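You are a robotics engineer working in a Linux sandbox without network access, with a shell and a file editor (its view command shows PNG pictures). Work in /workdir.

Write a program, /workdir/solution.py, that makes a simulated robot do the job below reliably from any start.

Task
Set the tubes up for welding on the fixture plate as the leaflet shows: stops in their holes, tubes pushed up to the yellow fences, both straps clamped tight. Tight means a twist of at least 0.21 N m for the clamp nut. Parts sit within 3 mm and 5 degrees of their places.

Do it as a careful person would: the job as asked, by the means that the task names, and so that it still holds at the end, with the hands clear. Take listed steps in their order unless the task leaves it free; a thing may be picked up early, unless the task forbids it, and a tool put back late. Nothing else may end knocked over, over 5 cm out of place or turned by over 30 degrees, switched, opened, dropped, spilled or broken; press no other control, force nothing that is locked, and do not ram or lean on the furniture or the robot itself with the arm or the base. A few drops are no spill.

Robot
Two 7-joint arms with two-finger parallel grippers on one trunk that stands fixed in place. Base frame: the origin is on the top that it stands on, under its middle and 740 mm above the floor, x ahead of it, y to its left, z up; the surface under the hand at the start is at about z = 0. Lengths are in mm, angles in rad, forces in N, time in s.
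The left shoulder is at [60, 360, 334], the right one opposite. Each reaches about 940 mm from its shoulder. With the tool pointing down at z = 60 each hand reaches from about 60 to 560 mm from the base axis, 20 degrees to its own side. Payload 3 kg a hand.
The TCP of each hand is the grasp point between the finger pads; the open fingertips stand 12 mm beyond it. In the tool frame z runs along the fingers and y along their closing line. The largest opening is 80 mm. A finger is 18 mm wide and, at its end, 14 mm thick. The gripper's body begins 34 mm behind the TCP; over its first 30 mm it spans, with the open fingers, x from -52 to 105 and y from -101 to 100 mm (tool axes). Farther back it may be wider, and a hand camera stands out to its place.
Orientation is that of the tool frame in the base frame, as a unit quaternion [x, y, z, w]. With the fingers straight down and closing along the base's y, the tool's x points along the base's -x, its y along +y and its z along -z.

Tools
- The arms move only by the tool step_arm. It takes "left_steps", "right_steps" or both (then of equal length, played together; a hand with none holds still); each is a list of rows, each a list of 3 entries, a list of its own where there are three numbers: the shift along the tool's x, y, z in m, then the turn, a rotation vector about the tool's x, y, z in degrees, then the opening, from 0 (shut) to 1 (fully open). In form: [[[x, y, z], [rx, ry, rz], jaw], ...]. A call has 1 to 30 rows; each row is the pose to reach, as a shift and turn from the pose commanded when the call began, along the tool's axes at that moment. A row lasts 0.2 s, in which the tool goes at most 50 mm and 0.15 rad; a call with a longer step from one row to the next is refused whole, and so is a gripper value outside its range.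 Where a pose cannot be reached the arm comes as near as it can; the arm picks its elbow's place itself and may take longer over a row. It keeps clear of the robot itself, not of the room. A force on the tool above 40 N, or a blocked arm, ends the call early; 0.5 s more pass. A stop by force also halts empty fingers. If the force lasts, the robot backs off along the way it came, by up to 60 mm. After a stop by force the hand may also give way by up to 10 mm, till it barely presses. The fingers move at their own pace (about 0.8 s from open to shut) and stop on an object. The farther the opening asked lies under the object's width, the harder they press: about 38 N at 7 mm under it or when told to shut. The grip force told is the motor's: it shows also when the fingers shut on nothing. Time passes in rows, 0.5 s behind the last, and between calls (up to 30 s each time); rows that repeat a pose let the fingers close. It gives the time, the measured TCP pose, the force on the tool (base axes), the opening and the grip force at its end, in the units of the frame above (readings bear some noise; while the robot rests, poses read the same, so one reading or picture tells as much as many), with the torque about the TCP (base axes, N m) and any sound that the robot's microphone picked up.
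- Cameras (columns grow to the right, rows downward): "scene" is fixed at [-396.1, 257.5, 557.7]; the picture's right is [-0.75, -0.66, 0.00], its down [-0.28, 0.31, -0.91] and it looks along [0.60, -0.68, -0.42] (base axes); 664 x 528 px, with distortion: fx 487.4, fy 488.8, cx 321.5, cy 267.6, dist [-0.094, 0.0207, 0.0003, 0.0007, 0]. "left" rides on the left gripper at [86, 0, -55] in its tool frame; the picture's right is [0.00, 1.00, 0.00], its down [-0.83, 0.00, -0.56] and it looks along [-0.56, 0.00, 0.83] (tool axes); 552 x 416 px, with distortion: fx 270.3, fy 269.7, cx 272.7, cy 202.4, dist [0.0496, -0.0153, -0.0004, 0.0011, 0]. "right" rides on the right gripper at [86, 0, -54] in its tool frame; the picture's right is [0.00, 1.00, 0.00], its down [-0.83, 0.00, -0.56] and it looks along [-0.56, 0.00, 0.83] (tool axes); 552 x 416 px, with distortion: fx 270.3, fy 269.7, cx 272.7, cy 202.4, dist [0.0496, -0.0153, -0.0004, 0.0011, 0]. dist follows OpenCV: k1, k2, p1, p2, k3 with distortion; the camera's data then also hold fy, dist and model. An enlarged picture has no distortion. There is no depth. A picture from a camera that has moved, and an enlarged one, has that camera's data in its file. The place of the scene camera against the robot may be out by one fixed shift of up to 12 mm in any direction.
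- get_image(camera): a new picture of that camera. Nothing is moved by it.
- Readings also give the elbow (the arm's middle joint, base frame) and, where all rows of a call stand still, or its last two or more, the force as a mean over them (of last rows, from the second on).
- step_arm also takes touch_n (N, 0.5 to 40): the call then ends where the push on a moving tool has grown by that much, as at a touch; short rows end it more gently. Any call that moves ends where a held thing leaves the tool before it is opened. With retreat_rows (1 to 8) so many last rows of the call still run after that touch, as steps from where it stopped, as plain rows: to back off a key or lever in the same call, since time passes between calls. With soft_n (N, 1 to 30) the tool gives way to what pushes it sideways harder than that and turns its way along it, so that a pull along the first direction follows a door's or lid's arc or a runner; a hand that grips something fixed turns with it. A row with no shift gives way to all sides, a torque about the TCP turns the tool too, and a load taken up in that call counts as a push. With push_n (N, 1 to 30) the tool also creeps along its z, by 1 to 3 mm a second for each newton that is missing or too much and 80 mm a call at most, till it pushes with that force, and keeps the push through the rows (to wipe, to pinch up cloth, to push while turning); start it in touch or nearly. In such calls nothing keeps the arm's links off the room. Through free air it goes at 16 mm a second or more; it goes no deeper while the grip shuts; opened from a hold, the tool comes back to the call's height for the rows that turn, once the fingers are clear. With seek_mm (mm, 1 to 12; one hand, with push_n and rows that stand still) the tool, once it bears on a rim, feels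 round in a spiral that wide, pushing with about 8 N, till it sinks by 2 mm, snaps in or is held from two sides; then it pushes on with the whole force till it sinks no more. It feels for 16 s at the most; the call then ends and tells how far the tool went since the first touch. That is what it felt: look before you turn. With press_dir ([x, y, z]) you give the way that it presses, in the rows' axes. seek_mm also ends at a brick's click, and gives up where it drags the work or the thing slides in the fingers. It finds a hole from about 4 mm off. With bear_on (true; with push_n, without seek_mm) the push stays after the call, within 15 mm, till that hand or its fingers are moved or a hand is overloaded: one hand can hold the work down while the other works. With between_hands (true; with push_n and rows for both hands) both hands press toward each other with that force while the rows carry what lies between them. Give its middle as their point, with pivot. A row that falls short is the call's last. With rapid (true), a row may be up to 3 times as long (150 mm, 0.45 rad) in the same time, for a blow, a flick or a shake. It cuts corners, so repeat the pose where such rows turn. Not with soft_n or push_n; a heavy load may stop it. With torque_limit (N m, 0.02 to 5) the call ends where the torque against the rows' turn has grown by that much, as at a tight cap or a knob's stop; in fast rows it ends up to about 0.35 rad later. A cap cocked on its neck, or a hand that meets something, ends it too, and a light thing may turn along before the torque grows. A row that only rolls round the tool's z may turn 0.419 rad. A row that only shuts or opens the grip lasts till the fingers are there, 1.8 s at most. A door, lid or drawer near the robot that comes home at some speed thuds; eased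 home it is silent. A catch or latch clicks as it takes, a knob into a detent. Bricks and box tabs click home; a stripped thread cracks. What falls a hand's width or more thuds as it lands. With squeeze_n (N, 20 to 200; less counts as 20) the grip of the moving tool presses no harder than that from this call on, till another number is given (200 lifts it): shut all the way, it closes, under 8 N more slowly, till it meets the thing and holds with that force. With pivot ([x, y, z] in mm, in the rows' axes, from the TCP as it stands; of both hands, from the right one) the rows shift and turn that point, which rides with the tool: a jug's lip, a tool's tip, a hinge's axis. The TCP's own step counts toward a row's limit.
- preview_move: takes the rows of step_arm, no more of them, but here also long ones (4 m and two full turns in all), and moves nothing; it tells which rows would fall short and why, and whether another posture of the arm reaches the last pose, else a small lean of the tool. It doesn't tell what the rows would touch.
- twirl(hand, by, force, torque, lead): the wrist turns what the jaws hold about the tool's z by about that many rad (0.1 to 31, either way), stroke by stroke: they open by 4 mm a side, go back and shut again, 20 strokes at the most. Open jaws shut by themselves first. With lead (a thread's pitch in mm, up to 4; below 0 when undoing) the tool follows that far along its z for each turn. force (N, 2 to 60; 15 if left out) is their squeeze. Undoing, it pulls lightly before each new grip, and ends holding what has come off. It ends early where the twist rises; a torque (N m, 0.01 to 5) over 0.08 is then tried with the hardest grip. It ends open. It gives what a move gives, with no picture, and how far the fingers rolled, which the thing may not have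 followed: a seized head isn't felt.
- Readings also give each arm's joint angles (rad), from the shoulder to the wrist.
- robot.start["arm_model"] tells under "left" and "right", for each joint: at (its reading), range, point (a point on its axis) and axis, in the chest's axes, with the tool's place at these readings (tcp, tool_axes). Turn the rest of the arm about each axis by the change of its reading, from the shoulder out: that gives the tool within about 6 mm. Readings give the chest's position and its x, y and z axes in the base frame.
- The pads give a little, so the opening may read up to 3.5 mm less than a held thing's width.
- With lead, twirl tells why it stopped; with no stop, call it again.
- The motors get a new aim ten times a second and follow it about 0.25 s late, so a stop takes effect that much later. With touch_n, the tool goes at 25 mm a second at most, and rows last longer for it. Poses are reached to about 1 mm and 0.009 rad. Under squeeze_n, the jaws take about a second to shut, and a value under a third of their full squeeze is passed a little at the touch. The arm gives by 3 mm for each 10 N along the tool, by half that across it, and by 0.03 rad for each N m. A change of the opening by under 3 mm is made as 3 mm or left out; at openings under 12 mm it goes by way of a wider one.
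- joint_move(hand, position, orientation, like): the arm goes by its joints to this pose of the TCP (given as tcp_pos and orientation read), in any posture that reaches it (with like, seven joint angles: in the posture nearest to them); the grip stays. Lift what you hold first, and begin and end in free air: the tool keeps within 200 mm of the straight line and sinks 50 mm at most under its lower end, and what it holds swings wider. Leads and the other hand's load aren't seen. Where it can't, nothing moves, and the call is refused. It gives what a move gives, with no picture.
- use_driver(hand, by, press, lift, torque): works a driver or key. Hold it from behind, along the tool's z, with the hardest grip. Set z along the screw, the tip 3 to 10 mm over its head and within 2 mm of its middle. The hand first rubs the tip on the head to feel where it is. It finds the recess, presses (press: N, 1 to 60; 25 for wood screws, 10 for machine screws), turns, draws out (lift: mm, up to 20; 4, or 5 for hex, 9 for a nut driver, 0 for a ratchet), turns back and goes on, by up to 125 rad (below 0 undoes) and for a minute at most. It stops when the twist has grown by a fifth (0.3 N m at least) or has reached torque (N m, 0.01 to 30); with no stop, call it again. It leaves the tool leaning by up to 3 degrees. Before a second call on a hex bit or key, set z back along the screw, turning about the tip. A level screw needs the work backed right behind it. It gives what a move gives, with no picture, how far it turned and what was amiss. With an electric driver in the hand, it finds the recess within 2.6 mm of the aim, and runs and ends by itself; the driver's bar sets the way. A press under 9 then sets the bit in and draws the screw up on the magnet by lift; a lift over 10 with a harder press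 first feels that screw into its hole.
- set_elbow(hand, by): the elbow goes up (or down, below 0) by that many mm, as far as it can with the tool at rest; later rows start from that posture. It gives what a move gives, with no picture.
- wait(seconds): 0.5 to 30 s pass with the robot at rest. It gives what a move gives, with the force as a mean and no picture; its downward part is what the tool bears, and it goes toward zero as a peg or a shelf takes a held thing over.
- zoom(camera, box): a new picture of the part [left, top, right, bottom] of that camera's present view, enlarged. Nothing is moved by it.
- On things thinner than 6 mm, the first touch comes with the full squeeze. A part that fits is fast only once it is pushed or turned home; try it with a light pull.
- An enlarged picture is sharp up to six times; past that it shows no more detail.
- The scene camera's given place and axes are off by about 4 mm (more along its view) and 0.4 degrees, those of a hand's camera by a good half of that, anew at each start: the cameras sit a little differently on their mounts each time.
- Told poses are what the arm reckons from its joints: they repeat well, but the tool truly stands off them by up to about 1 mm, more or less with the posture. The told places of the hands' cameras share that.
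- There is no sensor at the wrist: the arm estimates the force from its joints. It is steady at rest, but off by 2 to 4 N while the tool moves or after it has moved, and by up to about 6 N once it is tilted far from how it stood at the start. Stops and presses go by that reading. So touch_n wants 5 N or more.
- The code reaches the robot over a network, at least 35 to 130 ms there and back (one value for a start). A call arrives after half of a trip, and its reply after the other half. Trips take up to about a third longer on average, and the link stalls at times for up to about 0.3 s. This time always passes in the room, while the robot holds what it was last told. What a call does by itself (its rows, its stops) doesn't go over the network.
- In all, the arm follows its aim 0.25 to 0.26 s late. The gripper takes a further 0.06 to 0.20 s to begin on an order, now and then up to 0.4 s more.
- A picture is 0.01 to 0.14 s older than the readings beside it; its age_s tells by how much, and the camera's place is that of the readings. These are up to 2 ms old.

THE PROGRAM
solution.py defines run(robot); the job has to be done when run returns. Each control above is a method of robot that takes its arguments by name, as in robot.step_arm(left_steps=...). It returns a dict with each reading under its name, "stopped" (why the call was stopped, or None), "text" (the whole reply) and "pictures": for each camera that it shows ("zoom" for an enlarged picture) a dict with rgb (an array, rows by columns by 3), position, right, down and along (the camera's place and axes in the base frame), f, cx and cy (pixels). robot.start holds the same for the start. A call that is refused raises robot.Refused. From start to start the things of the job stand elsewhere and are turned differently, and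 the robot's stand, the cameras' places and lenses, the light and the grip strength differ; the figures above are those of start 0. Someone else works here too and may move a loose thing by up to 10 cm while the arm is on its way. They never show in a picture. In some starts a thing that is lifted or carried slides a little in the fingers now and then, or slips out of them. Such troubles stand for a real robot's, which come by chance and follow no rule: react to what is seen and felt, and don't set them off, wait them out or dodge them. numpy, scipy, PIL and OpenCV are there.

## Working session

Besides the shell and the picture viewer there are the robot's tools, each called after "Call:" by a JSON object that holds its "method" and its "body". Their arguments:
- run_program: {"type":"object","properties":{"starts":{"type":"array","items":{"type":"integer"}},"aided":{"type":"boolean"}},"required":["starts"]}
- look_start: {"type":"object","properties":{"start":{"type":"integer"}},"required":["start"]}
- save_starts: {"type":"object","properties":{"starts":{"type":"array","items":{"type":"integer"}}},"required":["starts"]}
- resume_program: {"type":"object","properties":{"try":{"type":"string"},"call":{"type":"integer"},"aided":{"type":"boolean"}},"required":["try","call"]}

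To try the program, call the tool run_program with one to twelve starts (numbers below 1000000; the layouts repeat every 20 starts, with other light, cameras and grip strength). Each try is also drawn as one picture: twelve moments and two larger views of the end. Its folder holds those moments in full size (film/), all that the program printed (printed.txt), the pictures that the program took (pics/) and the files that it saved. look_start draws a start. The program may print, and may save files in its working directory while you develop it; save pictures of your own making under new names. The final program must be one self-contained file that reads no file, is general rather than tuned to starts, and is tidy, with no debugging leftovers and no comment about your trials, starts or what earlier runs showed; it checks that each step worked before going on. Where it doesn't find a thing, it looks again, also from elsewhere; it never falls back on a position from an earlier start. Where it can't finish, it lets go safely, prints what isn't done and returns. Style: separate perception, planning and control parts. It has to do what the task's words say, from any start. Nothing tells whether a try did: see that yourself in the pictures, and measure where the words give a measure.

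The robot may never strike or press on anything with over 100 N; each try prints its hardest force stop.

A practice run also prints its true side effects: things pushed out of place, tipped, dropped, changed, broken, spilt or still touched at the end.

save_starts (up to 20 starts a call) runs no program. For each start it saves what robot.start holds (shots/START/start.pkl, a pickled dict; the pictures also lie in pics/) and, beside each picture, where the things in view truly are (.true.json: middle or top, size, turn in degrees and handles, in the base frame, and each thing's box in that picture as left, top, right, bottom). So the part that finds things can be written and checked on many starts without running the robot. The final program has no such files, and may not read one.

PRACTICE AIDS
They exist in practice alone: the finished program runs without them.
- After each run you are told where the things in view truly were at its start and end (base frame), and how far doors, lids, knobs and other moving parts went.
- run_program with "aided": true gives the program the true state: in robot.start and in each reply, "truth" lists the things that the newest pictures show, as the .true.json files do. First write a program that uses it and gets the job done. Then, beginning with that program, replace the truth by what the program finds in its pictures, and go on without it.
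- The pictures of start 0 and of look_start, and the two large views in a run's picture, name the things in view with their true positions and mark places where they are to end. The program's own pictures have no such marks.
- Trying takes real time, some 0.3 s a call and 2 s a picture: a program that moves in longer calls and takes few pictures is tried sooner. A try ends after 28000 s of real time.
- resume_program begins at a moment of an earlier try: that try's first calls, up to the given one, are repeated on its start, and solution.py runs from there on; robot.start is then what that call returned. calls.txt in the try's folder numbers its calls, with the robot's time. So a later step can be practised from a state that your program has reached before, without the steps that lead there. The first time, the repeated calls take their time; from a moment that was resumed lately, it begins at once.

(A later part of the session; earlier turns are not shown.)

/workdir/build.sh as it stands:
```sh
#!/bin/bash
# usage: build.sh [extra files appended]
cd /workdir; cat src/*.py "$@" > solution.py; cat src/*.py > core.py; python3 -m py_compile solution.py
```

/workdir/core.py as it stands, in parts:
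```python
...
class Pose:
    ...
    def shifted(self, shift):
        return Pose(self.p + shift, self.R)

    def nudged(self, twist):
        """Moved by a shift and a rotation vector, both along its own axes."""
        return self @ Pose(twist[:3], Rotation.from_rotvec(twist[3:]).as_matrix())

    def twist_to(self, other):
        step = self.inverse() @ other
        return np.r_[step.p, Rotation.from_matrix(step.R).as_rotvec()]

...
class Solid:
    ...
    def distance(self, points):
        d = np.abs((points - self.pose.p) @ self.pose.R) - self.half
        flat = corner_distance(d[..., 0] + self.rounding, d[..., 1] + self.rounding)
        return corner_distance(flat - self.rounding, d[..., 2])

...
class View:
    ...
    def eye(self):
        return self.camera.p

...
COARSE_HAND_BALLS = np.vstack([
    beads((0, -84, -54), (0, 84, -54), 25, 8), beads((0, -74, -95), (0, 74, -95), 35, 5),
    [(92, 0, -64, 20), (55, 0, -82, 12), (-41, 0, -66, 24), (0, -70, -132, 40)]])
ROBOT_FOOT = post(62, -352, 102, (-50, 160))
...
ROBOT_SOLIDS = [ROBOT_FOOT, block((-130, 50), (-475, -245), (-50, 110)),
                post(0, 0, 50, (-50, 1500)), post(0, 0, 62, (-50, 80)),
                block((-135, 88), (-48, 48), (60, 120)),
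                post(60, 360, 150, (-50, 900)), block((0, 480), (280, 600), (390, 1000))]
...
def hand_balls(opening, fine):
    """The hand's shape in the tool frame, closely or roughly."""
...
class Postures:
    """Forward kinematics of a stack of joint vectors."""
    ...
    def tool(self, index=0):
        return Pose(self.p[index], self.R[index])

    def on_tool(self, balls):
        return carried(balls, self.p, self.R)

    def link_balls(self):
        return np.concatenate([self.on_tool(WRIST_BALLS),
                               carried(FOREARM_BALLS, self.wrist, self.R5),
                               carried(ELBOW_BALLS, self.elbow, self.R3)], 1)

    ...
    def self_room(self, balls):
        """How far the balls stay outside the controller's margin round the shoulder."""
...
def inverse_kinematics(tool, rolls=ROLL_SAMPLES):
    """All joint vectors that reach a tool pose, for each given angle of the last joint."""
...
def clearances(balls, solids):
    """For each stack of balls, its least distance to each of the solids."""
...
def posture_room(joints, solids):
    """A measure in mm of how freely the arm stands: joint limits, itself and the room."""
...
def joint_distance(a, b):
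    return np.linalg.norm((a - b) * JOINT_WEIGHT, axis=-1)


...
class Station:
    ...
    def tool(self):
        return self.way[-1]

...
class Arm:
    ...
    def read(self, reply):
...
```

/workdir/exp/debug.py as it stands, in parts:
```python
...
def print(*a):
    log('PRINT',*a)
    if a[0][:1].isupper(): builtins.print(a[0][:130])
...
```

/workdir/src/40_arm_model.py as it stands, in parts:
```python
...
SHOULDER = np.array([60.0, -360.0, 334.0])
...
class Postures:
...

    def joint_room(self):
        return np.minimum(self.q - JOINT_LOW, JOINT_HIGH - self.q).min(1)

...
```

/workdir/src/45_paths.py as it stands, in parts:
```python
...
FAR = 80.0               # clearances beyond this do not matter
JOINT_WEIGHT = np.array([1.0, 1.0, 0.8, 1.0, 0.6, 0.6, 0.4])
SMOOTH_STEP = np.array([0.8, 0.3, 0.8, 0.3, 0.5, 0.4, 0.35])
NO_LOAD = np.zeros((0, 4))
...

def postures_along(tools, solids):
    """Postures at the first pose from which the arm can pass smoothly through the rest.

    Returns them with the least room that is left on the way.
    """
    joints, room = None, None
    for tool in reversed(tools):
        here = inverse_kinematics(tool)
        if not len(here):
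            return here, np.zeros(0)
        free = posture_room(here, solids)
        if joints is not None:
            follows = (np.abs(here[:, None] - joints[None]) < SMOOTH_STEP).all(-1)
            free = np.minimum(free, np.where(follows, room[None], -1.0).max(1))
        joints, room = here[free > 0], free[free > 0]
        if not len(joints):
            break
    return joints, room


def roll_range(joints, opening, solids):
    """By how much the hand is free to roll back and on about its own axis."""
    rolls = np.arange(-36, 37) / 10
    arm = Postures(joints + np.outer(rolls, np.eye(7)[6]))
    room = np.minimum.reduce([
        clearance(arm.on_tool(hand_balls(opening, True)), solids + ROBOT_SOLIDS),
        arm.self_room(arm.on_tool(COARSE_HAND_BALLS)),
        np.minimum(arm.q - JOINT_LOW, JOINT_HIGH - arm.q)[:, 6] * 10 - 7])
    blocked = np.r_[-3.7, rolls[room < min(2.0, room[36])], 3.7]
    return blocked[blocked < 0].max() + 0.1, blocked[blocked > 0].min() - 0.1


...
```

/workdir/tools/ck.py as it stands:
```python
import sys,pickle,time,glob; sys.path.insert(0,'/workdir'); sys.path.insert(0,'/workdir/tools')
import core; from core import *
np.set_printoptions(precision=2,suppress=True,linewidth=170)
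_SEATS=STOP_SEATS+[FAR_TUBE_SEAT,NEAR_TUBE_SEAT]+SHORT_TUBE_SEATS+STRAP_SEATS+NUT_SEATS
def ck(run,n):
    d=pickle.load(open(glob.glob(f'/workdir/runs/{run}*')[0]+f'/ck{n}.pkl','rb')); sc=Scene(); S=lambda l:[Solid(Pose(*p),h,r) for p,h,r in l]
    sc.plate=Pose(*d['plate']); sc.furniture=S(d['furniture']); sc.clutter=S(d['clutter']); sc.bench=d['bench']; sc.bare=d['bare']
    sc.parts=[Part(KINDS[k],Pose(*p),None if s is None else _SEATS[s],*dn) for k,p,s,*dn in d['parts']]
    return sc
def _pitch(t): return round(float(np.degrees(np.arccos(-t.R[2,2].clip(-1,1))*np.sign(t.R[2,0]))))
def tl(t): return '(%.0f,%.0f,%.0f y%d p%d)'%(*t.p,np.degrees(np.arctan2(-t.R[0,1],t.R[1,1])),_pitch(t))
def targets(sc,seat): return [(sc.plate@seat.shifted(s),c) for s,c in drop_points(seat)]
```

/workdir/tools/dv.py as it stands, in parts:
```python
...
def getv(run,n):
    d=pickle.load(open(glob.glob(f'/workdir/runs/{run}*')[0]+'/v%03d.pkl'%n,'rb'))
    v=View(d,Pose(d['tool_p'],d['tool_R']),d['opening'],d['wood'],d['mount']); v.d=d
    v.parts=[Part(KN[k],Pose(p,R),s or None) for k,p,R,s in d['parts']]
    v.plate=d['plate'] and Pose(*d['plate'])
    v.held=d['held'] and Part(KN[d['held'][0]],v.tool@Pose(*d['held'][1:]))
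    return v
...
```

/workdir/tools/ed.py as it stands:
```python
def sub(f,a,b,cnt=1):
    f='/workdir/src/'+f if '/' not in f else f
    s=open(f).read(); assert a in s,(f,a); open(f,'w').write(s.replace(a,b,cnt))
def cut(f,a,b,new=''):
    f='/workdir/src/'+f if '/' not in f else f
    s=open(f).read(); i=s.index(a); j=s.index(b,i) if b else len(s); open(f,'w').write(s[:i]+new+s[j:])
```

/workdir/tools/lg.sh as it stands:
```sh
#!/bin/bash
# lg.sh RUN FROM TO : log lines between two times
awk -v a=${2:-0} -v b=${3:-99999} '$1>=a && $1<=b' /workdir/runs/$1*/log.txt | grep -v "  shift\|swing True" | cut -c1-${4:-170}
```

```bash
cd /workdir && export OMP_NUM_THREADS=1; tools/lg.sh 035_start98 129 460 230 | grep -v "settle\|picked" | head -50; python - <<'E'
import sys; sys.path.insert(0,'tools')
from dv import *
np.set_printoptions(precision=2,suppress=True,linewidth=170)
v=getv('035_start98',16); q=v.d['q']; print(q,v.tool.p)
for dz in (0,20,40,55):
    t=v.tool.shifted((0,0,-dz)); J=inverse_kinematics(t); j=J[joint_distance(J,q).argmin()]; arm=Postures(j)
    lb=arm.link_balls()[0]; d=ROBOT_FOOT.distance(lb[:,:3])-lb[:,3]
    hb=arm.on_tool(hand_balls(24,True))[0]; dh=ROBOT_FOOT.distance(hb[:,:3])
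    print(dz,j,'room',posture_room(j[None],ROBOT_SOLIDS),'self links',arm.self_room(arm.link_balls()[:,:-3]),'self hand',arm.self_room(arm.on_tool(COARSE_HAND_BALLS)),'links-foot',d.min().round(1),d.argmin(),'hand',dh.min().round(1),hand_balls(24,True)[dh.argmin()])
E
```

```text
 129   held v16 m 1.00 s 0.58 d [-0.01  0.01  0.21] deg [-0.   -0.14  0.  ] e 0.60
 134   play False [ 164.  -466.3   49.2] want [ 164.31 -466.19   38.02] F [ 1.  -0.9 -0.7] in row 5 : changed by as much as was asked
 135   play False [ 163.9 -466.    48.7] want [ 164.31 -466.19   38.02] F [ 1.9 -2.  -2. ] in row 3 : changed by as much as was asked
 135   descend gap 10.7 off [-0.91  0.29] cmd [-0.91  0.29 10.69] deg 0.43 F [ 1.9 -2.  -2. ] in row 3 : changed by as much as was asked
 147   bear False {'seek_mm': 4} [ 163.1 -459.8   42.6] F [3.36 0.55 6.57] in row 3 : it sank and bears again, or is held from two sides
 147 PRINT Looking again: the stop does not go down into its place.
 165   held v17 m 0.84 s 0.60 d [0.26 0.02 0.71] deg [-0.02  0.03  0.  ] e 0.60
 170   descend gap 0.0 off [-0.14 -0.19] cmd [ 0.04  0.29 -0.14] deg 0.22 F [ 2.3  1.3 -0.3] 
 198   review v23 True 
 198 stock v23 10s [5, 2, 3, 2, 2] plate [ 314.54 -265.15   20.1 ] clutter []
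 198 == put_in stop [-150.  -200.    11.5] ck3
 198 pick the stop at (90, -656) cost 0.6 0.2 0.4 (89,-656,29.0 y14 p-15) -> (165,-466,37.5 y104 p-15) open 40.0 40.0
 222   descend gap 0.5 off [-0.75  0.12] cmd [-0.55 -0.23  0.39] deg 0.32 F [ 2.  -1.2  0.3] 
 236   held v25 m 0.97 s 0.58 d [-0.26  0.05 -0.49] deg [-0.01 -0.11  0.  ] e 0.60
 241   descend gap 0.4 off [-0.28 -0.15] cmd [-0.22  0.05  0.06] deg 0.27 F [1.6 0.3 2. ] 
 244 == put_in stop [-50.  -50.   11.5] ck4
 244 pick the stop at (60, -579) cost 0.0 0.1 0.2 (60,-579,29.1 y15 p0) -> (265,-315,37.6 y29 p0) open 40.0 40.0
 251   descend gap 0.5 off [0.2 0.1] cmd [ 0.  -0.2 -0.1] deg 0.16 F [ 1.4 -0.5  1.2] 
 261   held v27 m 0.82 s 0.56 d [-0.17 -0.01 -0.1 ] deg [-0.02  0.02  0.  ] e 0.60
 264   play False [ 265.  -315.1   70.8] want [ 264.87 -314.88   53.  ] F [ 1.  -0.4 -0.5] in row 8 : the arm was blocked (arm near the robot's body)
 264   play False [ 264.9 -315.    69.9] want [ 264.87 -314.88   53.  ] F [ 1.1 -0.2 -0.7] in row 2 : the arm was blocked (arm near the robot's body)
 264   descend gap 31.9 off [ 0.03 -0.12] cmd [ 0.03 -0.12 31.9 ] deg 0.11 F [ 1.1 -0.2 -0.7] in row 2 : the arm was blocked (arm near the robot's body)
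 265   bear False {'seek_mm': 4} [ 264.9 -315.    69.9] F [ 1.16 -0.27 -0.66] in row 2 : the arm was blocked (arm near the robot's body)
 265 PRINT Looking again: the stop does not go down into its place.
 272   held v28 m 0.96 s 0.56 d [-0.14  0.12  0.03] deg [-0.02  0.04  0.  ] e 0.60
 277   play False [  68.1 -623.8   29.5] want [  68.13 -623.9    29.06] F [ 1.3  0.3 -0.2] in row 4 : changed by as much as was asked
 278   play True [  68.1 -623.9   29.5] want [  68.13 -623.9    29.06] F [ 1.3  0.2 -0.2] 
 278   descend gap -0.0 off [-0.27 -0.4 ] cmd [-0.23 -0.4  -0.47] deg 0.20 F [ 1.3  0.2 -0.2] 
 304   review v34 True 
 304 stock v34 12s [4, 2, 3, 2, 2] plate [ 314.54 -265.15   20.1 ] clutter []
 304 == put_in stop [-50.  -50.   11.5] ck5
 304 pick the stop at (68, -625) cost 0.0 0.2 0.2 (68,-625,29.1 y0 p0) -> (265,-315,37.6 y29 p0) open 40.0 40.0
 333   descend gap -0.2 off [-0.47 -0.17] cmd [-0.33 -0.33 -0.1 ] deg 0.34 F [ 1.3 -0.2 -0.4] 
 343   held v36 m 0.96 s 0.56 d [-0.14  0.04  0.08] deg [-0.01 -0.    0.  ] e 0.60
 346   play False [ 264.  -314.9   66. ] want [ 264.28 -315.1    52.48] F [ 2.1 -0.1 -2.5] in row 9 : the arm was blocked (arm near the robot's body)
 347   play False [ 263.9 -315.1   64. ] want [ 264.28 -315.1    52.48] F [ 1.7  0.8 -2.4] in row 3 : the arm was blocked (arm near the robot's body)
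 347   descend gap 26.5 off [-0.38 -0.  ] cmd [-0.38 -0.   26.52] deg 0.13 F [ 1.7  0.8 -2.4] in row 3 : the arm was blocked (arm near the robot's body)
 347   bear False {'seek_mm': 4} [ 263.9 -315.1   63.9] F [ 1.7  0.9 -2.4] in row 2 : the arm was blocked (arm near the robot's body)
 347 PRINT Looking again: the stop does not go down into its place.
 354   held v37 m 1.00 s 0.56 d [-0.17  0.07 -0.11] deg [-0.01  0.01  0.  ] e 0.60
 359   descend gap -0.1 off [-0.06 -0.59] cmd [-0.34  0.09 -0.04] deg 0.56 F [1.2 0.  0.5] 
 386   review v43 True 
 386 stock v43 11s [4, 2, 3, 2, 2] plate [ 314.54 -265.15   20.1 ] clutter [[-82.0, -617.0, 64.0]]
 386 == put_in stop [-50.  -50.   11.5] ck6
 386 pick the stop at (67, -601) cost 0.0 0.2 0.2 (67,-601,29.1 y0 p0) -> (265,-315,37.6 y29 p0) open 40.0 40.0
 408   descend gap -0.1 off [ 0.43 -0.07] cmd [ 0.27  0.17 -0.2 ] deg 0.16 F [1.2 0.3 0.3] 
 418   held v45 m 1.00 s 0.54 d [-0.18  0.05 -0.08] deg [-0.  0. -0.] e 0.60
 420   play False [ 264.8 -314.8   69.6] want [ 265.09 -314.76   52.42] F [ 1.9  0.5 -1.4] in row 8 : the arm was blocked (arm near the robot's body)
 421   play False [ 264.9 -314.5   66. ] want [ 265.09 -314.76   52.42] F [ 1.8  0.4 -2. ] in row 3 : the arm was blocked (arm near the robot's body)
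 421   descend gap 28.6 off [-0.19  0.26] cmd [-0.19  0.26 28.58] deg 0.19 F [ 1.8  0.4 -2. ] in row 3 : the arm was blocked (arm near the robot's body)
[-2.02  0.34  1.23  2.83  2.7  -0.46  0.96] [ 164.5 -465.3   92.6]
0 [-2.    0.32  1.2   2.83  2.73 -0.46  0.91] room [17.28] self links [17.28] self hand [25.19] links-foot 69.7 0 hand 7.9 [-52.  20. -48.   0.]
20 [-1.87  0.4   1.11  2.84  2.57 -0.41  1.11] room [25.19] self links [29.03] self hand [25.19] links-foot 57.4 0 hand 7.9 [-52.  20. -48.   0.]
40 [-1.76  0.45  1.02  2.85  2.39 -0.36  1.31] room [25.19] self links [40.78] self hand [25.19] links-foot 47.8 0 hand 7.9 [-52.  20. -48.   0.]
55 [-1.69  0.5   0.99  2.87  2.22 -0.34  1.51] room [25.19] self links [48.61] self hand [25.19] links-foot 42.8 0 hand 7.9 [-52.  20. -48.   0.]
```

```bash
cd /workdir && export OMP_NUM_THREADS=1; python - <<'E'
import sys; sys.path.insert(0,'tools')
from dv import *
np.set_printoptions(precision=2,suppress=True,linewidth=170)
for n in (27,36,45):
  v=getv('035_start98',n); q=v.d['q']; print(q,v.tool.p); j=q
  for dz in (0,11,22,38,55):
    t=v.tool.shifted((0,0,-dz)); J=inverse_kinematics(t,np.arange(-3.6,2.05,0.02)); j=J[joint_distance(J,j).argmin()]; arm=Postures(j)
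    lb=arm.link_balls()[0]; d=ROBOT_FOOT.distance(lb[:,:3])-lb[:,3]
    hb=arm.on_tool(hand_balls(24,True))[0]; dh=ROBOT_FOOT.distance(hb[:,:3])
    print(dz,j,'room',posture_room(j[None],ROBOT_SOLIDS),'self links',arm.self_room(arm.link_balls()[:,:-3]),'self hand',arm.self_room(arm.on_tool(COARSE_HAND_BALLS)),'links-foot',d.min().round(1),d.argmin(),'hand',dh.min().round(1),hb[dh.argmin()])
E
grep -c "blocked" runs/0[23]*/log.txt | grep -v ":0"; grep -h -B1 "bear.*seek" runs/03*/log.txt runs/029*/log.txt | cut -c1-140
```

```text
[ 1.47  0.25 -1.5   2.87 -2.35 -0.36  1.83] [ 264.1 -314.8   92.5]
0 [ 1.47  0.25 -1.5   2.86 -2.36 -0.35  1.84] room [9.96] self links [9.96] self hand [24.11] links-foot 85.9 0 hand -0.7 [ 163.17 -357.78  159.31    0.  ]
11 [ 1.35  0.26 -1.41  2.89 -2.21 -0.33  1.66] room [-12.26] self links [-12.26] self hand [24.11] links-foot 79.3 0 hand -0.7 [ 163.17 -357.78  148.31    0.  ]
22 [ 1.23  0.27 -1.32  2.93 -2.05 -0.3   1.46] room [-35.26] self links [-35.26] self hand [24.11] links-foot 73.4 0 hand -0.7 [ 163.17 -357.78  137.31    0.  ]
38 [ 1.12  0.29 -1.25  3.03 -1.63 -0.28  1.  ] room [-73.84] self links [-73.84] self hand [24.11] links-foot 59.5 6 hand -0.7 [ 163.17 -357.78  121.31    0.  ]
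55 [ 1.63 -0.46 -2.01  3.04 -1.8   0.42  0.88] room [-55.86] self links [-55.86] self hand [24.11] links-foot 42.0 6 hand -0.7 [ 163.17 -357.78  104.31    0.  ]
[ 1.45  0.24 -1.47  2.85 -2.4  -0.36  1.89] [ 264.2 -315.3   92.9]
0 [ 1.45  0.24 -1.47  2.85 -2.41 -0.35  1.9 ] room [16.98] self links [16.98] self hand [24.55] links-foot 86.8 0 hand 0.4 [ 163.63 -358.04  160.39    0.  ]
11 [ 1.33  0.26 -1.38  2.88 -2.26 -0.33  1.72] room [-4.62] self links [-4.62] self hand [24.55] links-foot 80.3 0 hand -0.2 [ 163.63 -358.04  149.39    0.  ]
22 [ 1.21  0.27 -1.3   2.91 -2.1  -0.3   1.52] room [-27.32] self links [-27.32] self hand [24.55] links-foot 74.3 0 hand -0.2 [ 163.63 -358.04  138.39    0.  ]
38 [ 1.08  0.28 -1.2   3.   -1.73 -0.26  1.1 ] room [-65.34] self links [-65.34] self hand [24.55] links-foot 62.8 6 hand -0.2 [ 163.63 -358.04  122.39    0.  ]
55 [ 0.22  0.24 -0.32  2.86 -2.23 -0.09  1.62] room [24.55] self links [38.] self hand [24.55] links-foot 61.5 0 hand -0.2 [ 163.63 -358.04  105.39    0.  ]
[ 1.44  0.25 -1.47  2.86 -2.37 -0.36  1.85] [ 264.1 -315.7   91.9]
0 [ 1.44  0.26 -1.47  2.86 -2.36 -0.36  1.84] room [10.97] self links [10.97] self hand [24.73] links-foot 86.6 0 hand 0.0 [ 163.82 -358.5   159.79    0.  ]
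11 [ 1.33  0.28 -1.39  2.89 -2.21 -0.34  1.66] room [-10.82] self links [-10.82] self hand [24.73] links-foot 80.1 0 hand 0.0 [ 163.82 -358.5   148.79    0.  ]
22 [ 1.22  0.29 -1.32  2.92 -2.04 -0.32  1.46] room [-33.57] self links [-33.57] self hand [24.73] links-foot 74.2 0 hand 0.0 [ 163.82 -358.5   137.79    0.  ]
38 [ 1.12  0.32 -1.24  3.   -1.68 -0.31  1.06] room [-68.03] self links [-68.03] self hand [24.73] links-foot 61.4 6 hand 0.0 [ 163.82 -358.5   121.79    0.  ]
55 [ 1.18  0.58 -1.19  3.03 -1.36 -0.55  0.86] room [-61.47] self links [-61.47] self hand [24.73] links-foot 42.6 6 hand 0.0 [ 163.82 -358.5   104.79    0.  ]
runs/029_start52/log.txt:1
runs/032_start57/log.txt:1
runs/034_start77/log.txt:4
runs/035_start98/log.txt:12
  87   descend gap 10.3 off [0.1  0.39] cmd [ 0.1   0.39 10.33] deg 0.06 F [-0.6  0.6  0. ] in row 3 : changed by as much as was asked
  94   bear False {'seek_mm': 4} [ 212.8 -267.    38.6] F [-1.14  0.24  8.69] in row 3 : it sank and bears again, or is held from two sides
--
 360   descend gap 13.0 off [ 0.88 -0.35] cmd [ 0.88 -0.35 13.  ] deg 0.35 F [-1.1  0.8 -1. ] in row 3 : changed by as much as was asked
 364   bear False {'seek_mm': 4} [ 311.1 -523.    41.1] F [-1.54  1.81  5.27] in row 3 : it sank and bears again, or is held from two sides
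--
 232   descend gap 11.4 off [-0.5  -0.73] cmd [-0.5  -0.73 11.37] deg 0.09 F [ 2.1 -1.8 -0.7] in row 3 : changed by as much as was asked
 237   bear False {'seek_mm': 4} [ 315.  -364.5   38.5] F [ 2.   -2.44  6.06] in row 3 : it sank and bears again, or is held from two sides
--
 351   descend gap 9.3 off [-0.41 -0.92] cmd [-0.41 -0.92  9.32] deg 0.13 F [ 0.1 -0.3 -1.4] in row 3 : changed by as much as was asked
 362   bear False {'seek_mm': 4} [ 262.8 -528.3   44.9] F [-3.11 -0.52  6.92] in row 3 : it sank and bears again, or is held from two sides
--
  96   descend gap 11.1 off [ 0.11 -0.06] cmd [ 0.11 -0.06 11.11] deg 0.17 F [ 0.4 -0.9  3. ] in row 2 : changed by as much as was asked
 100   bear False {'seek_mm': 4} [ 215.4 -265.7   36.8] F [ 0.05 -0.18  8.13] in row 3 : it sank and bears again, or is held from two sides
--
  91   descend gap 9.7 off [0.16 0.17] cmd [0.16 0.17 9.73] deg 0.36 F [ 1.3 -1.5 -0.3] in row 3 : changed by as much as was asked
  95   bear False {'seek_mm': 4} [ 215.8 -366.1   36.8] F [ 1.32 -0.72  6.23] in row 3 : it sank and bears again, or is held from two sides
--
 291   descend gap 10.6 off [ 0.03 -0.35] cmd [ 0.03 -0.35 10.62] deg 0.52 F [ 1.8 -1.7 -2.4] in row 4 : changed by as much as was asked
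 296   bear False {'seek_mm': 4} [ 312.2 -617.8   41.4] F [ 1.83 -0.78  3.93] in row 3 : it sank and bears again, or is held from two sides
--
 204   descend gap 10.8 off [ 0.62 -0.06] cmd [ 0.62 -0.06 10.82] deg 0.60 F [ 2.5 -1.4  0.5] in row 3 : changed by as much as was asked
 208   bear False {'seek_mm': 4} [ 315.4 -465.    37.9] F [ 2.09 -0.35  6.14] in row 3 : it sank and bears again, or is held from two sides
--
 135   descend gap 10.7 off [-0.91  0.29] cmd [-0.91  0.29 10.69] deg 0.43 F [ 1.9 -2.  -2. ] in row 3 : changed by as much as was asked
 147   bear False {'seek_mm': 4} [ 163.1 -459.8   42.6] F [3.36 0.55 6.57] in row 3 : it sank and bears again, or is held from two sides
--
 264   descend gap 31.9 off [ 0.03 -0.12] cmd [ 0.03 -0.12 31.9 ] deg 0.11 F [ 1.1 -0.2 -0.7] in row 2 : the arm was blocked (arm near the r
 265   bear False {'seek_mm': 4} [ 264.9 -315.    69.9] F [ 1.16 -0.27 -0.66] in row 2 : the arm was blocked (arm near the robot's body)
--
 347   descend gap 26.5 off [-0.38 -0.  ] cmd [-0.38 -0.   26.52] deg 0.13 F [ 1.7  0.8 -2.4] in row 3 : the arm was blocked (arm near the r
 347   bear False {'seek_mm': 4} [ 263.9 -315.1   63.9] F [ 1.7  0.9 -2.4] in row 2 : the arm was blocked (arm near the robot's body)
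--
 421   descend gap 28.6 off [-0.19  0.26] cmd [-0.19  0.26 28.58] deg 0.19 F [ 1.8  0.4 -2. ] in row 3 : the arm was blocked (arm near the r
 422   bear False {'seek_mm': 4} [ 266.5 -314.5   63. ] F [ 2.02  0.67 -2.18] in row 3 : the arm was blocked (arm near the robot's body)
--
 213   descend gap 11.0 off [ 0.08 -0.35] cmd [ 0.08 -0.35 11.02] deg 0.09 F [ 0.1 -0.6  2.3] in row 3 : changed by as much as was asked
 219   bear False {'seek_mm': 4} [ 313.4 -466.    39.1] F [0.59 0.79 9.24] in row 3 : it sank and bears again, or is held from two sides
--
 295   descend gap 10.1 off [-0.04 -0.42] cmd [-0.04 -0.42 10.1 ] deg 0.39 F [-1.1  0.5 -1.8] in row 3 : changed by as much as was asked
 312   bear True {'seek_mm': 4} [ 301.4 -622.3   50.1] F [-0.58 -1.17  6.08] 
--
 228   descend gap 11.2 off [-0.15 -0.81] cmd [-0.15 -0.81 11.16] deg 0.38 F [-0.8  0.3  0.2] in row 3 : changed by as much as was asked
 235   bear False {'seek_mm': 4} [ 310.7 -562.2   46.5] F [-0.59  0.94  8.54] in row 3 : it sank and bears again, or is held from two sides
--
 147   descend gap 10.3 off [-0.31 -0.55] cmd [-0.31 -0.55 10.33] deg 0.33 F [ 0.  -0.1  1. ] in row 3 : changed by as much as was asked
 152   bear False {'seek_mm': 4} [ 314.8 -415.1   38.8] F [-0.27  0.24  7.16] in row 3 : it sank and bears again, or is held from two sides
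--
1262   descend gap 22.3 off [0.91 0.12] cmd [ 0.91  0.12 22.31] deg 0.16 F [ 0.3 -1.1  1.3] in row 3 : changed by as much as was asked
1266   bear False {'seek_mm': 4} [ 314.2 -365.8   59.2] F [-0.14 -1.4   5.3 ] in row 3 : it sank and bears again, or is held from two sides
--
 123   descend gap 9.6 off [0.   0.24] cmd [0.   0.24 9.6 ] deg 0.22 F [-0.8  0.   1.6] in row 2 : changed by as much as was asked
 140   bear True {'seek_mm': 4} [ 213.7 -461.3   42.2] F [-0.51  0.07  9.79] 
--
 230   descend gap 9.3 off [-0.46  0.64] cmd [-0.46  0.64  9.28] deg 0.13 F [0.3 0.5 0.6] in row 3 : changed by as much as was asked
 247   bear False {'seek_mm': 4} [ 213.2 -461.9   41.4] F [-0.52  0.51  9.19] in row 3 : it sank and bears again, or is held from two sides
--
 527   descend gap 10.2 off [-0.34  0.36] cmd [-0.34  0.36 10.16] deg 0.25 F [0.6 0.9 1.7] in row 3 : changed by as much as was asked
 544   bear True {'seek_mm': 4} [ 315.5 -519.6   48.8] F [0.41 0.73 9.01] 
--
 372   descend gap 9.9 off [-0.17 -0.32] cmd [-0.17 -0.32  9.86] deg 0.34 F [1.3 0.3 1.6] in row 3 : changed by as much as was asked
 381   bear False {'seek_mm': 4} [ 307.7 -568.8   43.7] F [0.74 0.16 7.51] in row 3 : it sank and bears again, or is held from two sides
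--
 226   descend gap 9.5 off [-0.35 -0.68] cmd [-0.35 -0.68  9.48] deg 0.38 F [-1.5  1.1  1.9] in row 3 : changed by as much as was asked
 231   bear False {'seek_mm': 4} [ 314.  -467.    37.3] F [-0.66  0.71  7.28] in row 3 : it sank and bears again, or is held from two sides
--
 701   descend gap 3.1 off [0.12 0.16] cmd [0.12 0.16 3.05] deg 0.53 F [ 1.  -0.5  1.4] in row 3 : changed by as much as was asked
 707   bear False {'seek_mm': 4} [ 315.  -363.6   79.7] F [0.48 0.85 8.65] in row 3 : it sank and bears again, or is held from two sides
```

```bash
cd /workdir && grep -h -B3 "blocked" runs/029_start52/log.txt runs/032_start57/log.txt runs/034_start77/log.txt | cut -c1-200; sed -n 100,103p runs/035_start98/calls.txt | cut -c1-300; grep -c "cannot follow" runs/03*/log.txt runs/029*/log.txt | grep -v ":0"; grep -h PRINT runs/03[245]*/log.txt | sed 's/^ *[0-9]* PRINT //; s/ at ([-0-9, ]*)//; s/[0-9.]\+/N/g' | cut -c1-100 | sort | uniq -c | sort -rn
```

```text
 212   picked w 22.6 F [-1.1  0.2  0.7]
 223   held v25 m 0.93 s 0.56 d [-3.18  0.1   2.11] deg [-0.02 -4.71 -0.  ] sd [1.35 1.09]
 223   shift [-0.2   0.58]
 224   play False [ 214.3 -464.8   79.7] want [ 215.86 -466.74   55.12] F [-0.8 -0.2  0.5] in row 3 : the arm was blocked (arm near the robot's body)
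--
 172 == put_in stop [ -50.  -200.    11.5] ck5
 172 pick the stop at (613, -806) cost 0.6 1.8 0.1 (613,-805,28.7 y90 p15) -> (315,-564,37.2 y59 p15) open 40.0 40.0
 182   settle v21 stop m 0.82 s 1.00 d [ 0.06  0.55 -0.  ] at [ 613.15 -805.58   22.76] e 0.60
 186   play False [ 613.1 -804.6   41.3] want [ 613.15 -804.8    32.66] F [ 0.6 -0.5  0.1] in row 14 : the arm was blocked
--
 180 == put_in stop [ -50.  -200.    11.5] ck5
 180 pick the stop at (612, -804) cost 0.6 2.0 0.1 (612,-803,29.4 y89 p15) -> (316,-564,37.9 y59 p15) open 40.0 40.0
 190   settle v21 stop m 0.82 s 1.00 d [ 0.17 -2.58 -0.  ] at [ 612.09 -806.41   23.5 ] e 0.60
 193   play False [ 612.8 -805.7   50.8] want [ 612.09 -805.63   33.4 ] F [ 2.5 -1.6  0.3] in row 11 : the arm was blocked
 195   play False [ 611.8 -805.7   41.4] want [ 612.09 -805.63   33.4 ] F [ 3.5 -0.9  1.2] in row 5 : the arm was blocked
 195   descend gap 12.0 off [-0.29 -0.07] cmd [-0.29 -0.07 12.  ] deg 0.19 F [ 3.5 -0.9  1.2] in row 5 : the arm was blocked
--
 220 == put_in stop [ -50.  -200.    11.5] ck6
 220 pick the stop at (611, -803) cost 0.6 2.1 0.1 (612,-803,29.4 y44 p15) -> (316,-564,37.9 y59 p15) open 40.0 40.0
 242   settle v28 stop m 0.92 s 1.00 d [-0.16 -2.51 -0.  ] at [ 611.3  -805.93   23.5 ] e 0.60
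 245   play False [ 612.5 -804.4   37.2] want [ 611.85 -805.38   33.4 ] F [ 2.4 -0.3  0.4] in row 13 : the arm was blocked
100 210.9 s step_arm
101 214.1 s joint_move
102 217.3 s joint_move
103 217.4 s get_image
runs/035_start83/log.txt:2
     16 The tubes are set up and both straps are clampedN
     12 Looking again: the short tube is no longer thereN
     11 Looking again: no stop can be grippedN
      9 Looking again: the long tube does not go homeN
      8 Looking again: the long tube is not to be seen where it was putN
      8 Looking again: the fingers met something beside the long tubeN
      7 Looking again: no loose stop is to be seenN
      5 Looking again: the stop does not go down into its placeN
      5 Looking again: the short tube is not in the fingersN
      4 The job is not finished: the attempts with the stop have run outN
      4 Looking again: the strap is not in the fingersN
      4 Looking again: the stop is no longer thereN
      3 Once more: the strap cannot be set down in this gripN
      3 Once more: the arm was stopped on its way: stopped (right hand): the force on the tool passed its li
      3 Looking again: the stop is not in the fingersN
      2 The job is not finished: the hand cannot get freeN
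      2 The job is not finished: the attempts with the long tube have run outN
      2 Planning anew: the stop lies otherwise than it seemedN
      2 Planning anew: the short tube is not down in its placeN
      2 Planning anew: the arm cannot follow the wayN
      2 Not done: put in (stop), put in (stop), put in (long tube), push home (long tube), put in (long tube
      2 Looking again: the strap is no longer thereN
      2 Looking again: the nut does not get tight on its strapN
      2 Looking again: the long tube sits askew in the fingersN
      2 Looking again: a part has left its placeN
      1 The hand stays as it is: the strap cannot be set down in this gripN
      1 Planning anew: there is less room for the hand than it seemedN
      1 Planning anew: the stop is not down in its placeN
      1 Not done: put in (stop), put in (stop), put in (stop), put in (stop), push home (long tube), put in 
      1 Not done: put in (stop), put in (stop), push home (long tube), push back (long tube), put in (short 
      1 Not done: put in (stop), put in (long tube), push home (long tube), put in (long tube), push back (l
      1 Not done: put in (stop), push home (long tube), push back (long tube), put in (short tube), put in (
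      1 Not done: push home (long tube), put in (long tube), push back (long tube), put in (short tube), put
      1 Not done: push back (long tube), put in (short tube), put in (short tube), put in (short tube), look
      1 Looking again: the strap cannot be set down in this gripN
      1 Looking again: the stop sits askew in the fingersN
      1 Looking again: the nut is no longer thereN
      1 Looking again: the long tube is not in the fingersN
      1 Looking again: the long tube is no longer thereN
      1 Looking again: the fingers met something beside the stopN
      1 Looking again: the arm was stopped on its way: stopped (right hand): the force on the tool passed it
```

```bash
cd /workdir && export OMP_NUM_THREADS=1; python - <<'E'
import sys; sys.path.insert(0,'tools')
from dv import *
from ck import ck
np.set_printoptions(precision=2,suppress=True,linewidth=170)
sc=ck('034_start77',5)
for s in sc.furniture[10:]: print(s.pose.p,np.round(s.half))
for n in (21,28):
  v=getv('034_start77',n); q=v.d['q']; print(q,v.tool.p); j=q
  for dz in (0,22,38,55):
    t=v.tool.shifted((0,0,-dz)); J=inverse_kinematics(t,np.arange(-3.6,2.05,0.02)); j=J[joint_distance(J,j).argmin()]; arm=Postures(j)
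    c=clearances(arm.link_balls(),sc.furniture)[0]; h=clearances(arm.on_tool(hand_balls(40,True)),sc.furniture)[0]
    print(dz,j,'room',posture_room(j[None],sc.furniture),'links',c.min().round(),c.argmin(),'hand',h.min().round(),h.argmin())
E
python tools/dv.py 034_start77 21 28
```

```text
[    0.   -1146.28  1000.  ] [2000.  250. 1000.]
[ 997.71    0.   1000.  ] [ 250. 2000. 1000.]
[ 259.38 -759.14    9.  ] [48. 75.  9.]
[ 666.49 -489.75  100.  ] [ 65. 210. 153.]
[ 630.21 -490.62    2.  ] [ 96. 210.   2.]
[664.16 237.35 100.  ] [ 65. 133. 153.]
[627.87 237.22   2.  ] [ 96. 133.   2.]
[-0.2   0.8  -0.49  1.7   0.23  0.57 -2.29] [ 612.3 -795.6   90.7]
0 [-0.21  0.8  -0.48  1.7   0.22  0.57 -2.28] room [13.8] links 26.0 13 hand 13.0 10
22 [-0.22  0.84 -0.47  1.69  0.23  0.54 -2.28] room [2.8] links 15.0 13 hand 13.0 10
38 [-0.23  0.87 -0.45  1.68  0.24  0.52 -2.28] room [-5.2] links 7.0 13 hand 13.0 10
55 [-0.24  0.91 -0.44  1.66  0.24  0.5  -2.28] room [-13.7] links -2.0 13 hand 13.0 10
[-0.49  0.84 -0.17  1.48 -0.17  0.89 -1.28] [ 612.9 -801.8   84. ]
0 [-0.49  0.84 -0.17  1.48 -0.18  0.89 -1.28] room [10.17] links 22.0 13 hand 10.0 11
22 [-0.48  0.88 -0.18  1.47 -0.16  0.86 -1.28] room [-0.83] links 11.0 13 hand 10.0 11
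38 [-0.48  0.91 -0.18  1.45 -0.15  0.84 -1.28] room [-8.83] links 3.0 13 hand 10.0 11
55 [-0.48  0.95 -0.19  1.44 -0.14  0.82 -1.28] room [-17.33] links -5.0 13 hand 9.0 13
```

View /workdir/v/t.png

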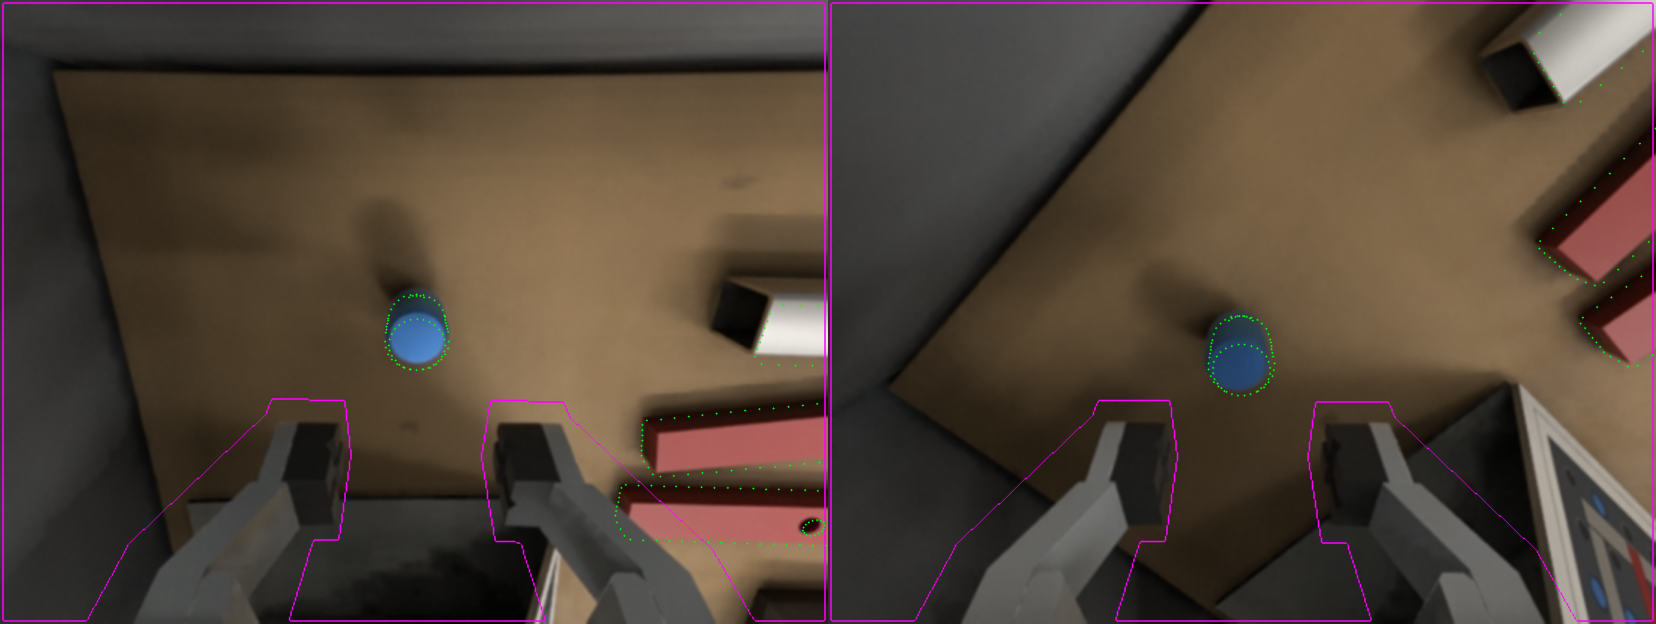

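```bash
cd /workdir && export OMP_NUM_THREADS=1; cp -r src /tmp/src_035
python - <<'E'
exec(open('tools/ed.py').read())
sub('src/40_arm_model.py','''    def joint_room(self):''','''    def toward(self, tool):
        """The postures that the least joint motion toward a nearby tool pose leads to."""
        axes = np.stack([self.R1[:, :, 2], self.R1[:, :, 1], self.R3[:, :, 2], self.R3[:, :, 1],
                         self.R5[:, :, 2], self.R5[:, :, 1], self.R[:, :, 2]], 1)
        hubs = [SHOULDER] * 3 + [self.elbow, self.wrist, self.wrist, self.p]
        rates = np.concatenate([np.cross(axes, np.stack([self.p - hub for hub in hubs], 1)), axes], 2)
        turn = Rotation.from_matrix(tool.R @ self.R.transpose(0, 2, 1)).as_rotvec()
        weights = np.linalg.solve(rates.transpose(0, 2, 1) @ rates + 1e-6 * np.eye(6),
                                  np.c_[tool.p - self.p, turn][..., None])
        return Postures(self.q + (rates @ weights)[..., 0])

    def joint_room(self):''')
cut('src/45_paths.py','def postures_along','def roll_range','''def postures_along(tools, solids):
    """Postures at the first pose from which the arm passes freely through the rest.

    Returns them with the least room that is left on the way.
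    """
    starts = joints = inverse_kinematics(tools[0])
    room = np.full(len(starts), FAR)
    for last, tool in zip([None] + tools, tools):
        if not len(starts):
            break
        arm = Postures(joints)
        for share in (1 / 3, 2 / 3, 1, 1) if last else ():
            arm = arm.toward(last.nudged(share * last.twist_to(tool)))
        room = np.minimum(room, posture_room(arm.q, solids))
        follows = (room > 0) & (np.abs(arm.q - joints) < SMOOTH_STEP).all(1)
        starts, joints, room = starts[follows], arm.q[follows], room[follows]
    return starts, room


''')
sub('src/45_paths.py','SMOOTH_STEP = np.array([0.8, 0.3, 0.8, 0.3, 0.5, 0.4, 0.35])','SMOOTH_STEP = 0.6         # that a joint may turn between two poses of a way')
E
./build.sh exp/debug.py; python - <<'E'
import sys,re; sys.path.insert(0,'tools')
from dv import *
np.set_printoptions(precision=2,suppress=True,linewidth=170)
for run in ('035_start65','035_start66','035_start67','035_start69','035_start83','035_start71'):
  log=open(f'runs/{run}/log.txt').read()
  for n,p,q in re.findall(r'== tighten\n.*settle v(\d+) nut.*\n(?:.*(?:descend|roll).*\n)*.*tight \[(.*?)\] \[(.*?)\]',log):
    v=getv(run,int(n)); arm=Postures(v.d['q']); t0=arm.tool(); p=np.array(p.split(),float)
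    for s in np.r_[np.linspace(0,1,8),1]: arm=arm.toward(t0.shifted((p-t0.p)*s))
    print(v.d['q'][:6],'->',arm.q[0,:6],'real',np.array(q.split(),float)[:6],np.abs(arm.p-p).max().round(2))
E
```

```text
[ 1.41  0.17 -1.15  2.59 -2.82 -0.5 ] -> [ 0.98  0.32 -0.8   2.63 -2.44 -0.36] real [ 0.86  0.3  -0.66  2.61 -2.57 -0.34] 0.0
[-1.43  0.19  1.35  2.63  2.75 -0.5 ] -> [-0.9   0.32  0.89  2.68  2.36 -0.36] real [-1.12  0.41  1.15  2.74  2.09 -0.43] 0.0
[-1.3   0.18  1.41  2.65  2.75 -0.49] -> [-0.72  0.31  0.91  2.7   2.35 -0.35] real [-0.95  0.41  1.18  2.77  2.04 -0.43] 0.0
[-1.54 -0.7   1.3   2.95  1.1   0.77] -> [-1.96 -0.47  1.77  2.9   1.29  0.48] real [-2.   -0.36  1.79  2.92  1.2   0.37] 0.0
[ 1.12  0.16 -1.25  2.65 -2.79 -0.47] -> [ 0.63  0.29 -0.85  2.7  -2.41 -0.33] real [ 0.53  0.27 -0.72  2.67 -2.54 -0.32] 0.0
[ 1.57  0.77 -1.8   2.94  1.15  0.83] -> [ 1.23  0.59 -1.39  2.89  1.37  0.6 ] real [ 1.23  0.6  -1.39  2.89  1.37  0.6 ] 0.0
[-1.31  0.18  1.41  2.65  2.77 -0.49] -> [-0.73  0.3   0.91  2.7   2.37 -0.34] real [-0.95  0.4   1.18  2.77  2.07 -0.42] 0.0
[-1.54 -0.7   1.29  2.95  1.1   0.78] -> [-1.96 -0.47  1.77  2.9   1.28  0.48] real [-1.96 -0.47  1.77  2.9   1.29  0.48] 0.0
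[-0.53 -0.93  1.4   2.95  1.26  0.98] -> [-0.77 -0.84  1.74  2.89  1.51  0.82] real [-0.84 -0.55  1.75  2.9   1.36  0.56] 0.0
[ 1.26  0.16 -1.39  2.65 -2.79 -0.49] -> [ 0.66  0.3  -0.89  2.7  -2.37 -0.34] real [ 0.49  0.27 -0.68  2.66 -2.57 -0.31] 0.0
[ 1.31  0.18 -1.45  2.66 -2.75 -0.49] -> [ 0.69  0.3  -0.92  2.71 -2.35 -0.34] real [ 0.46  0.26 -0.63  2.66 -2.63 -0.31] 0.0
[-1.54 -0.71  1.3   2.95  1.11  0.78] -> [-1.95 -0.48  1.76  2.9   1.3   0.49] real [-1.93 -0.56  1.76  2.89  1.36  0.57] 0.0
```

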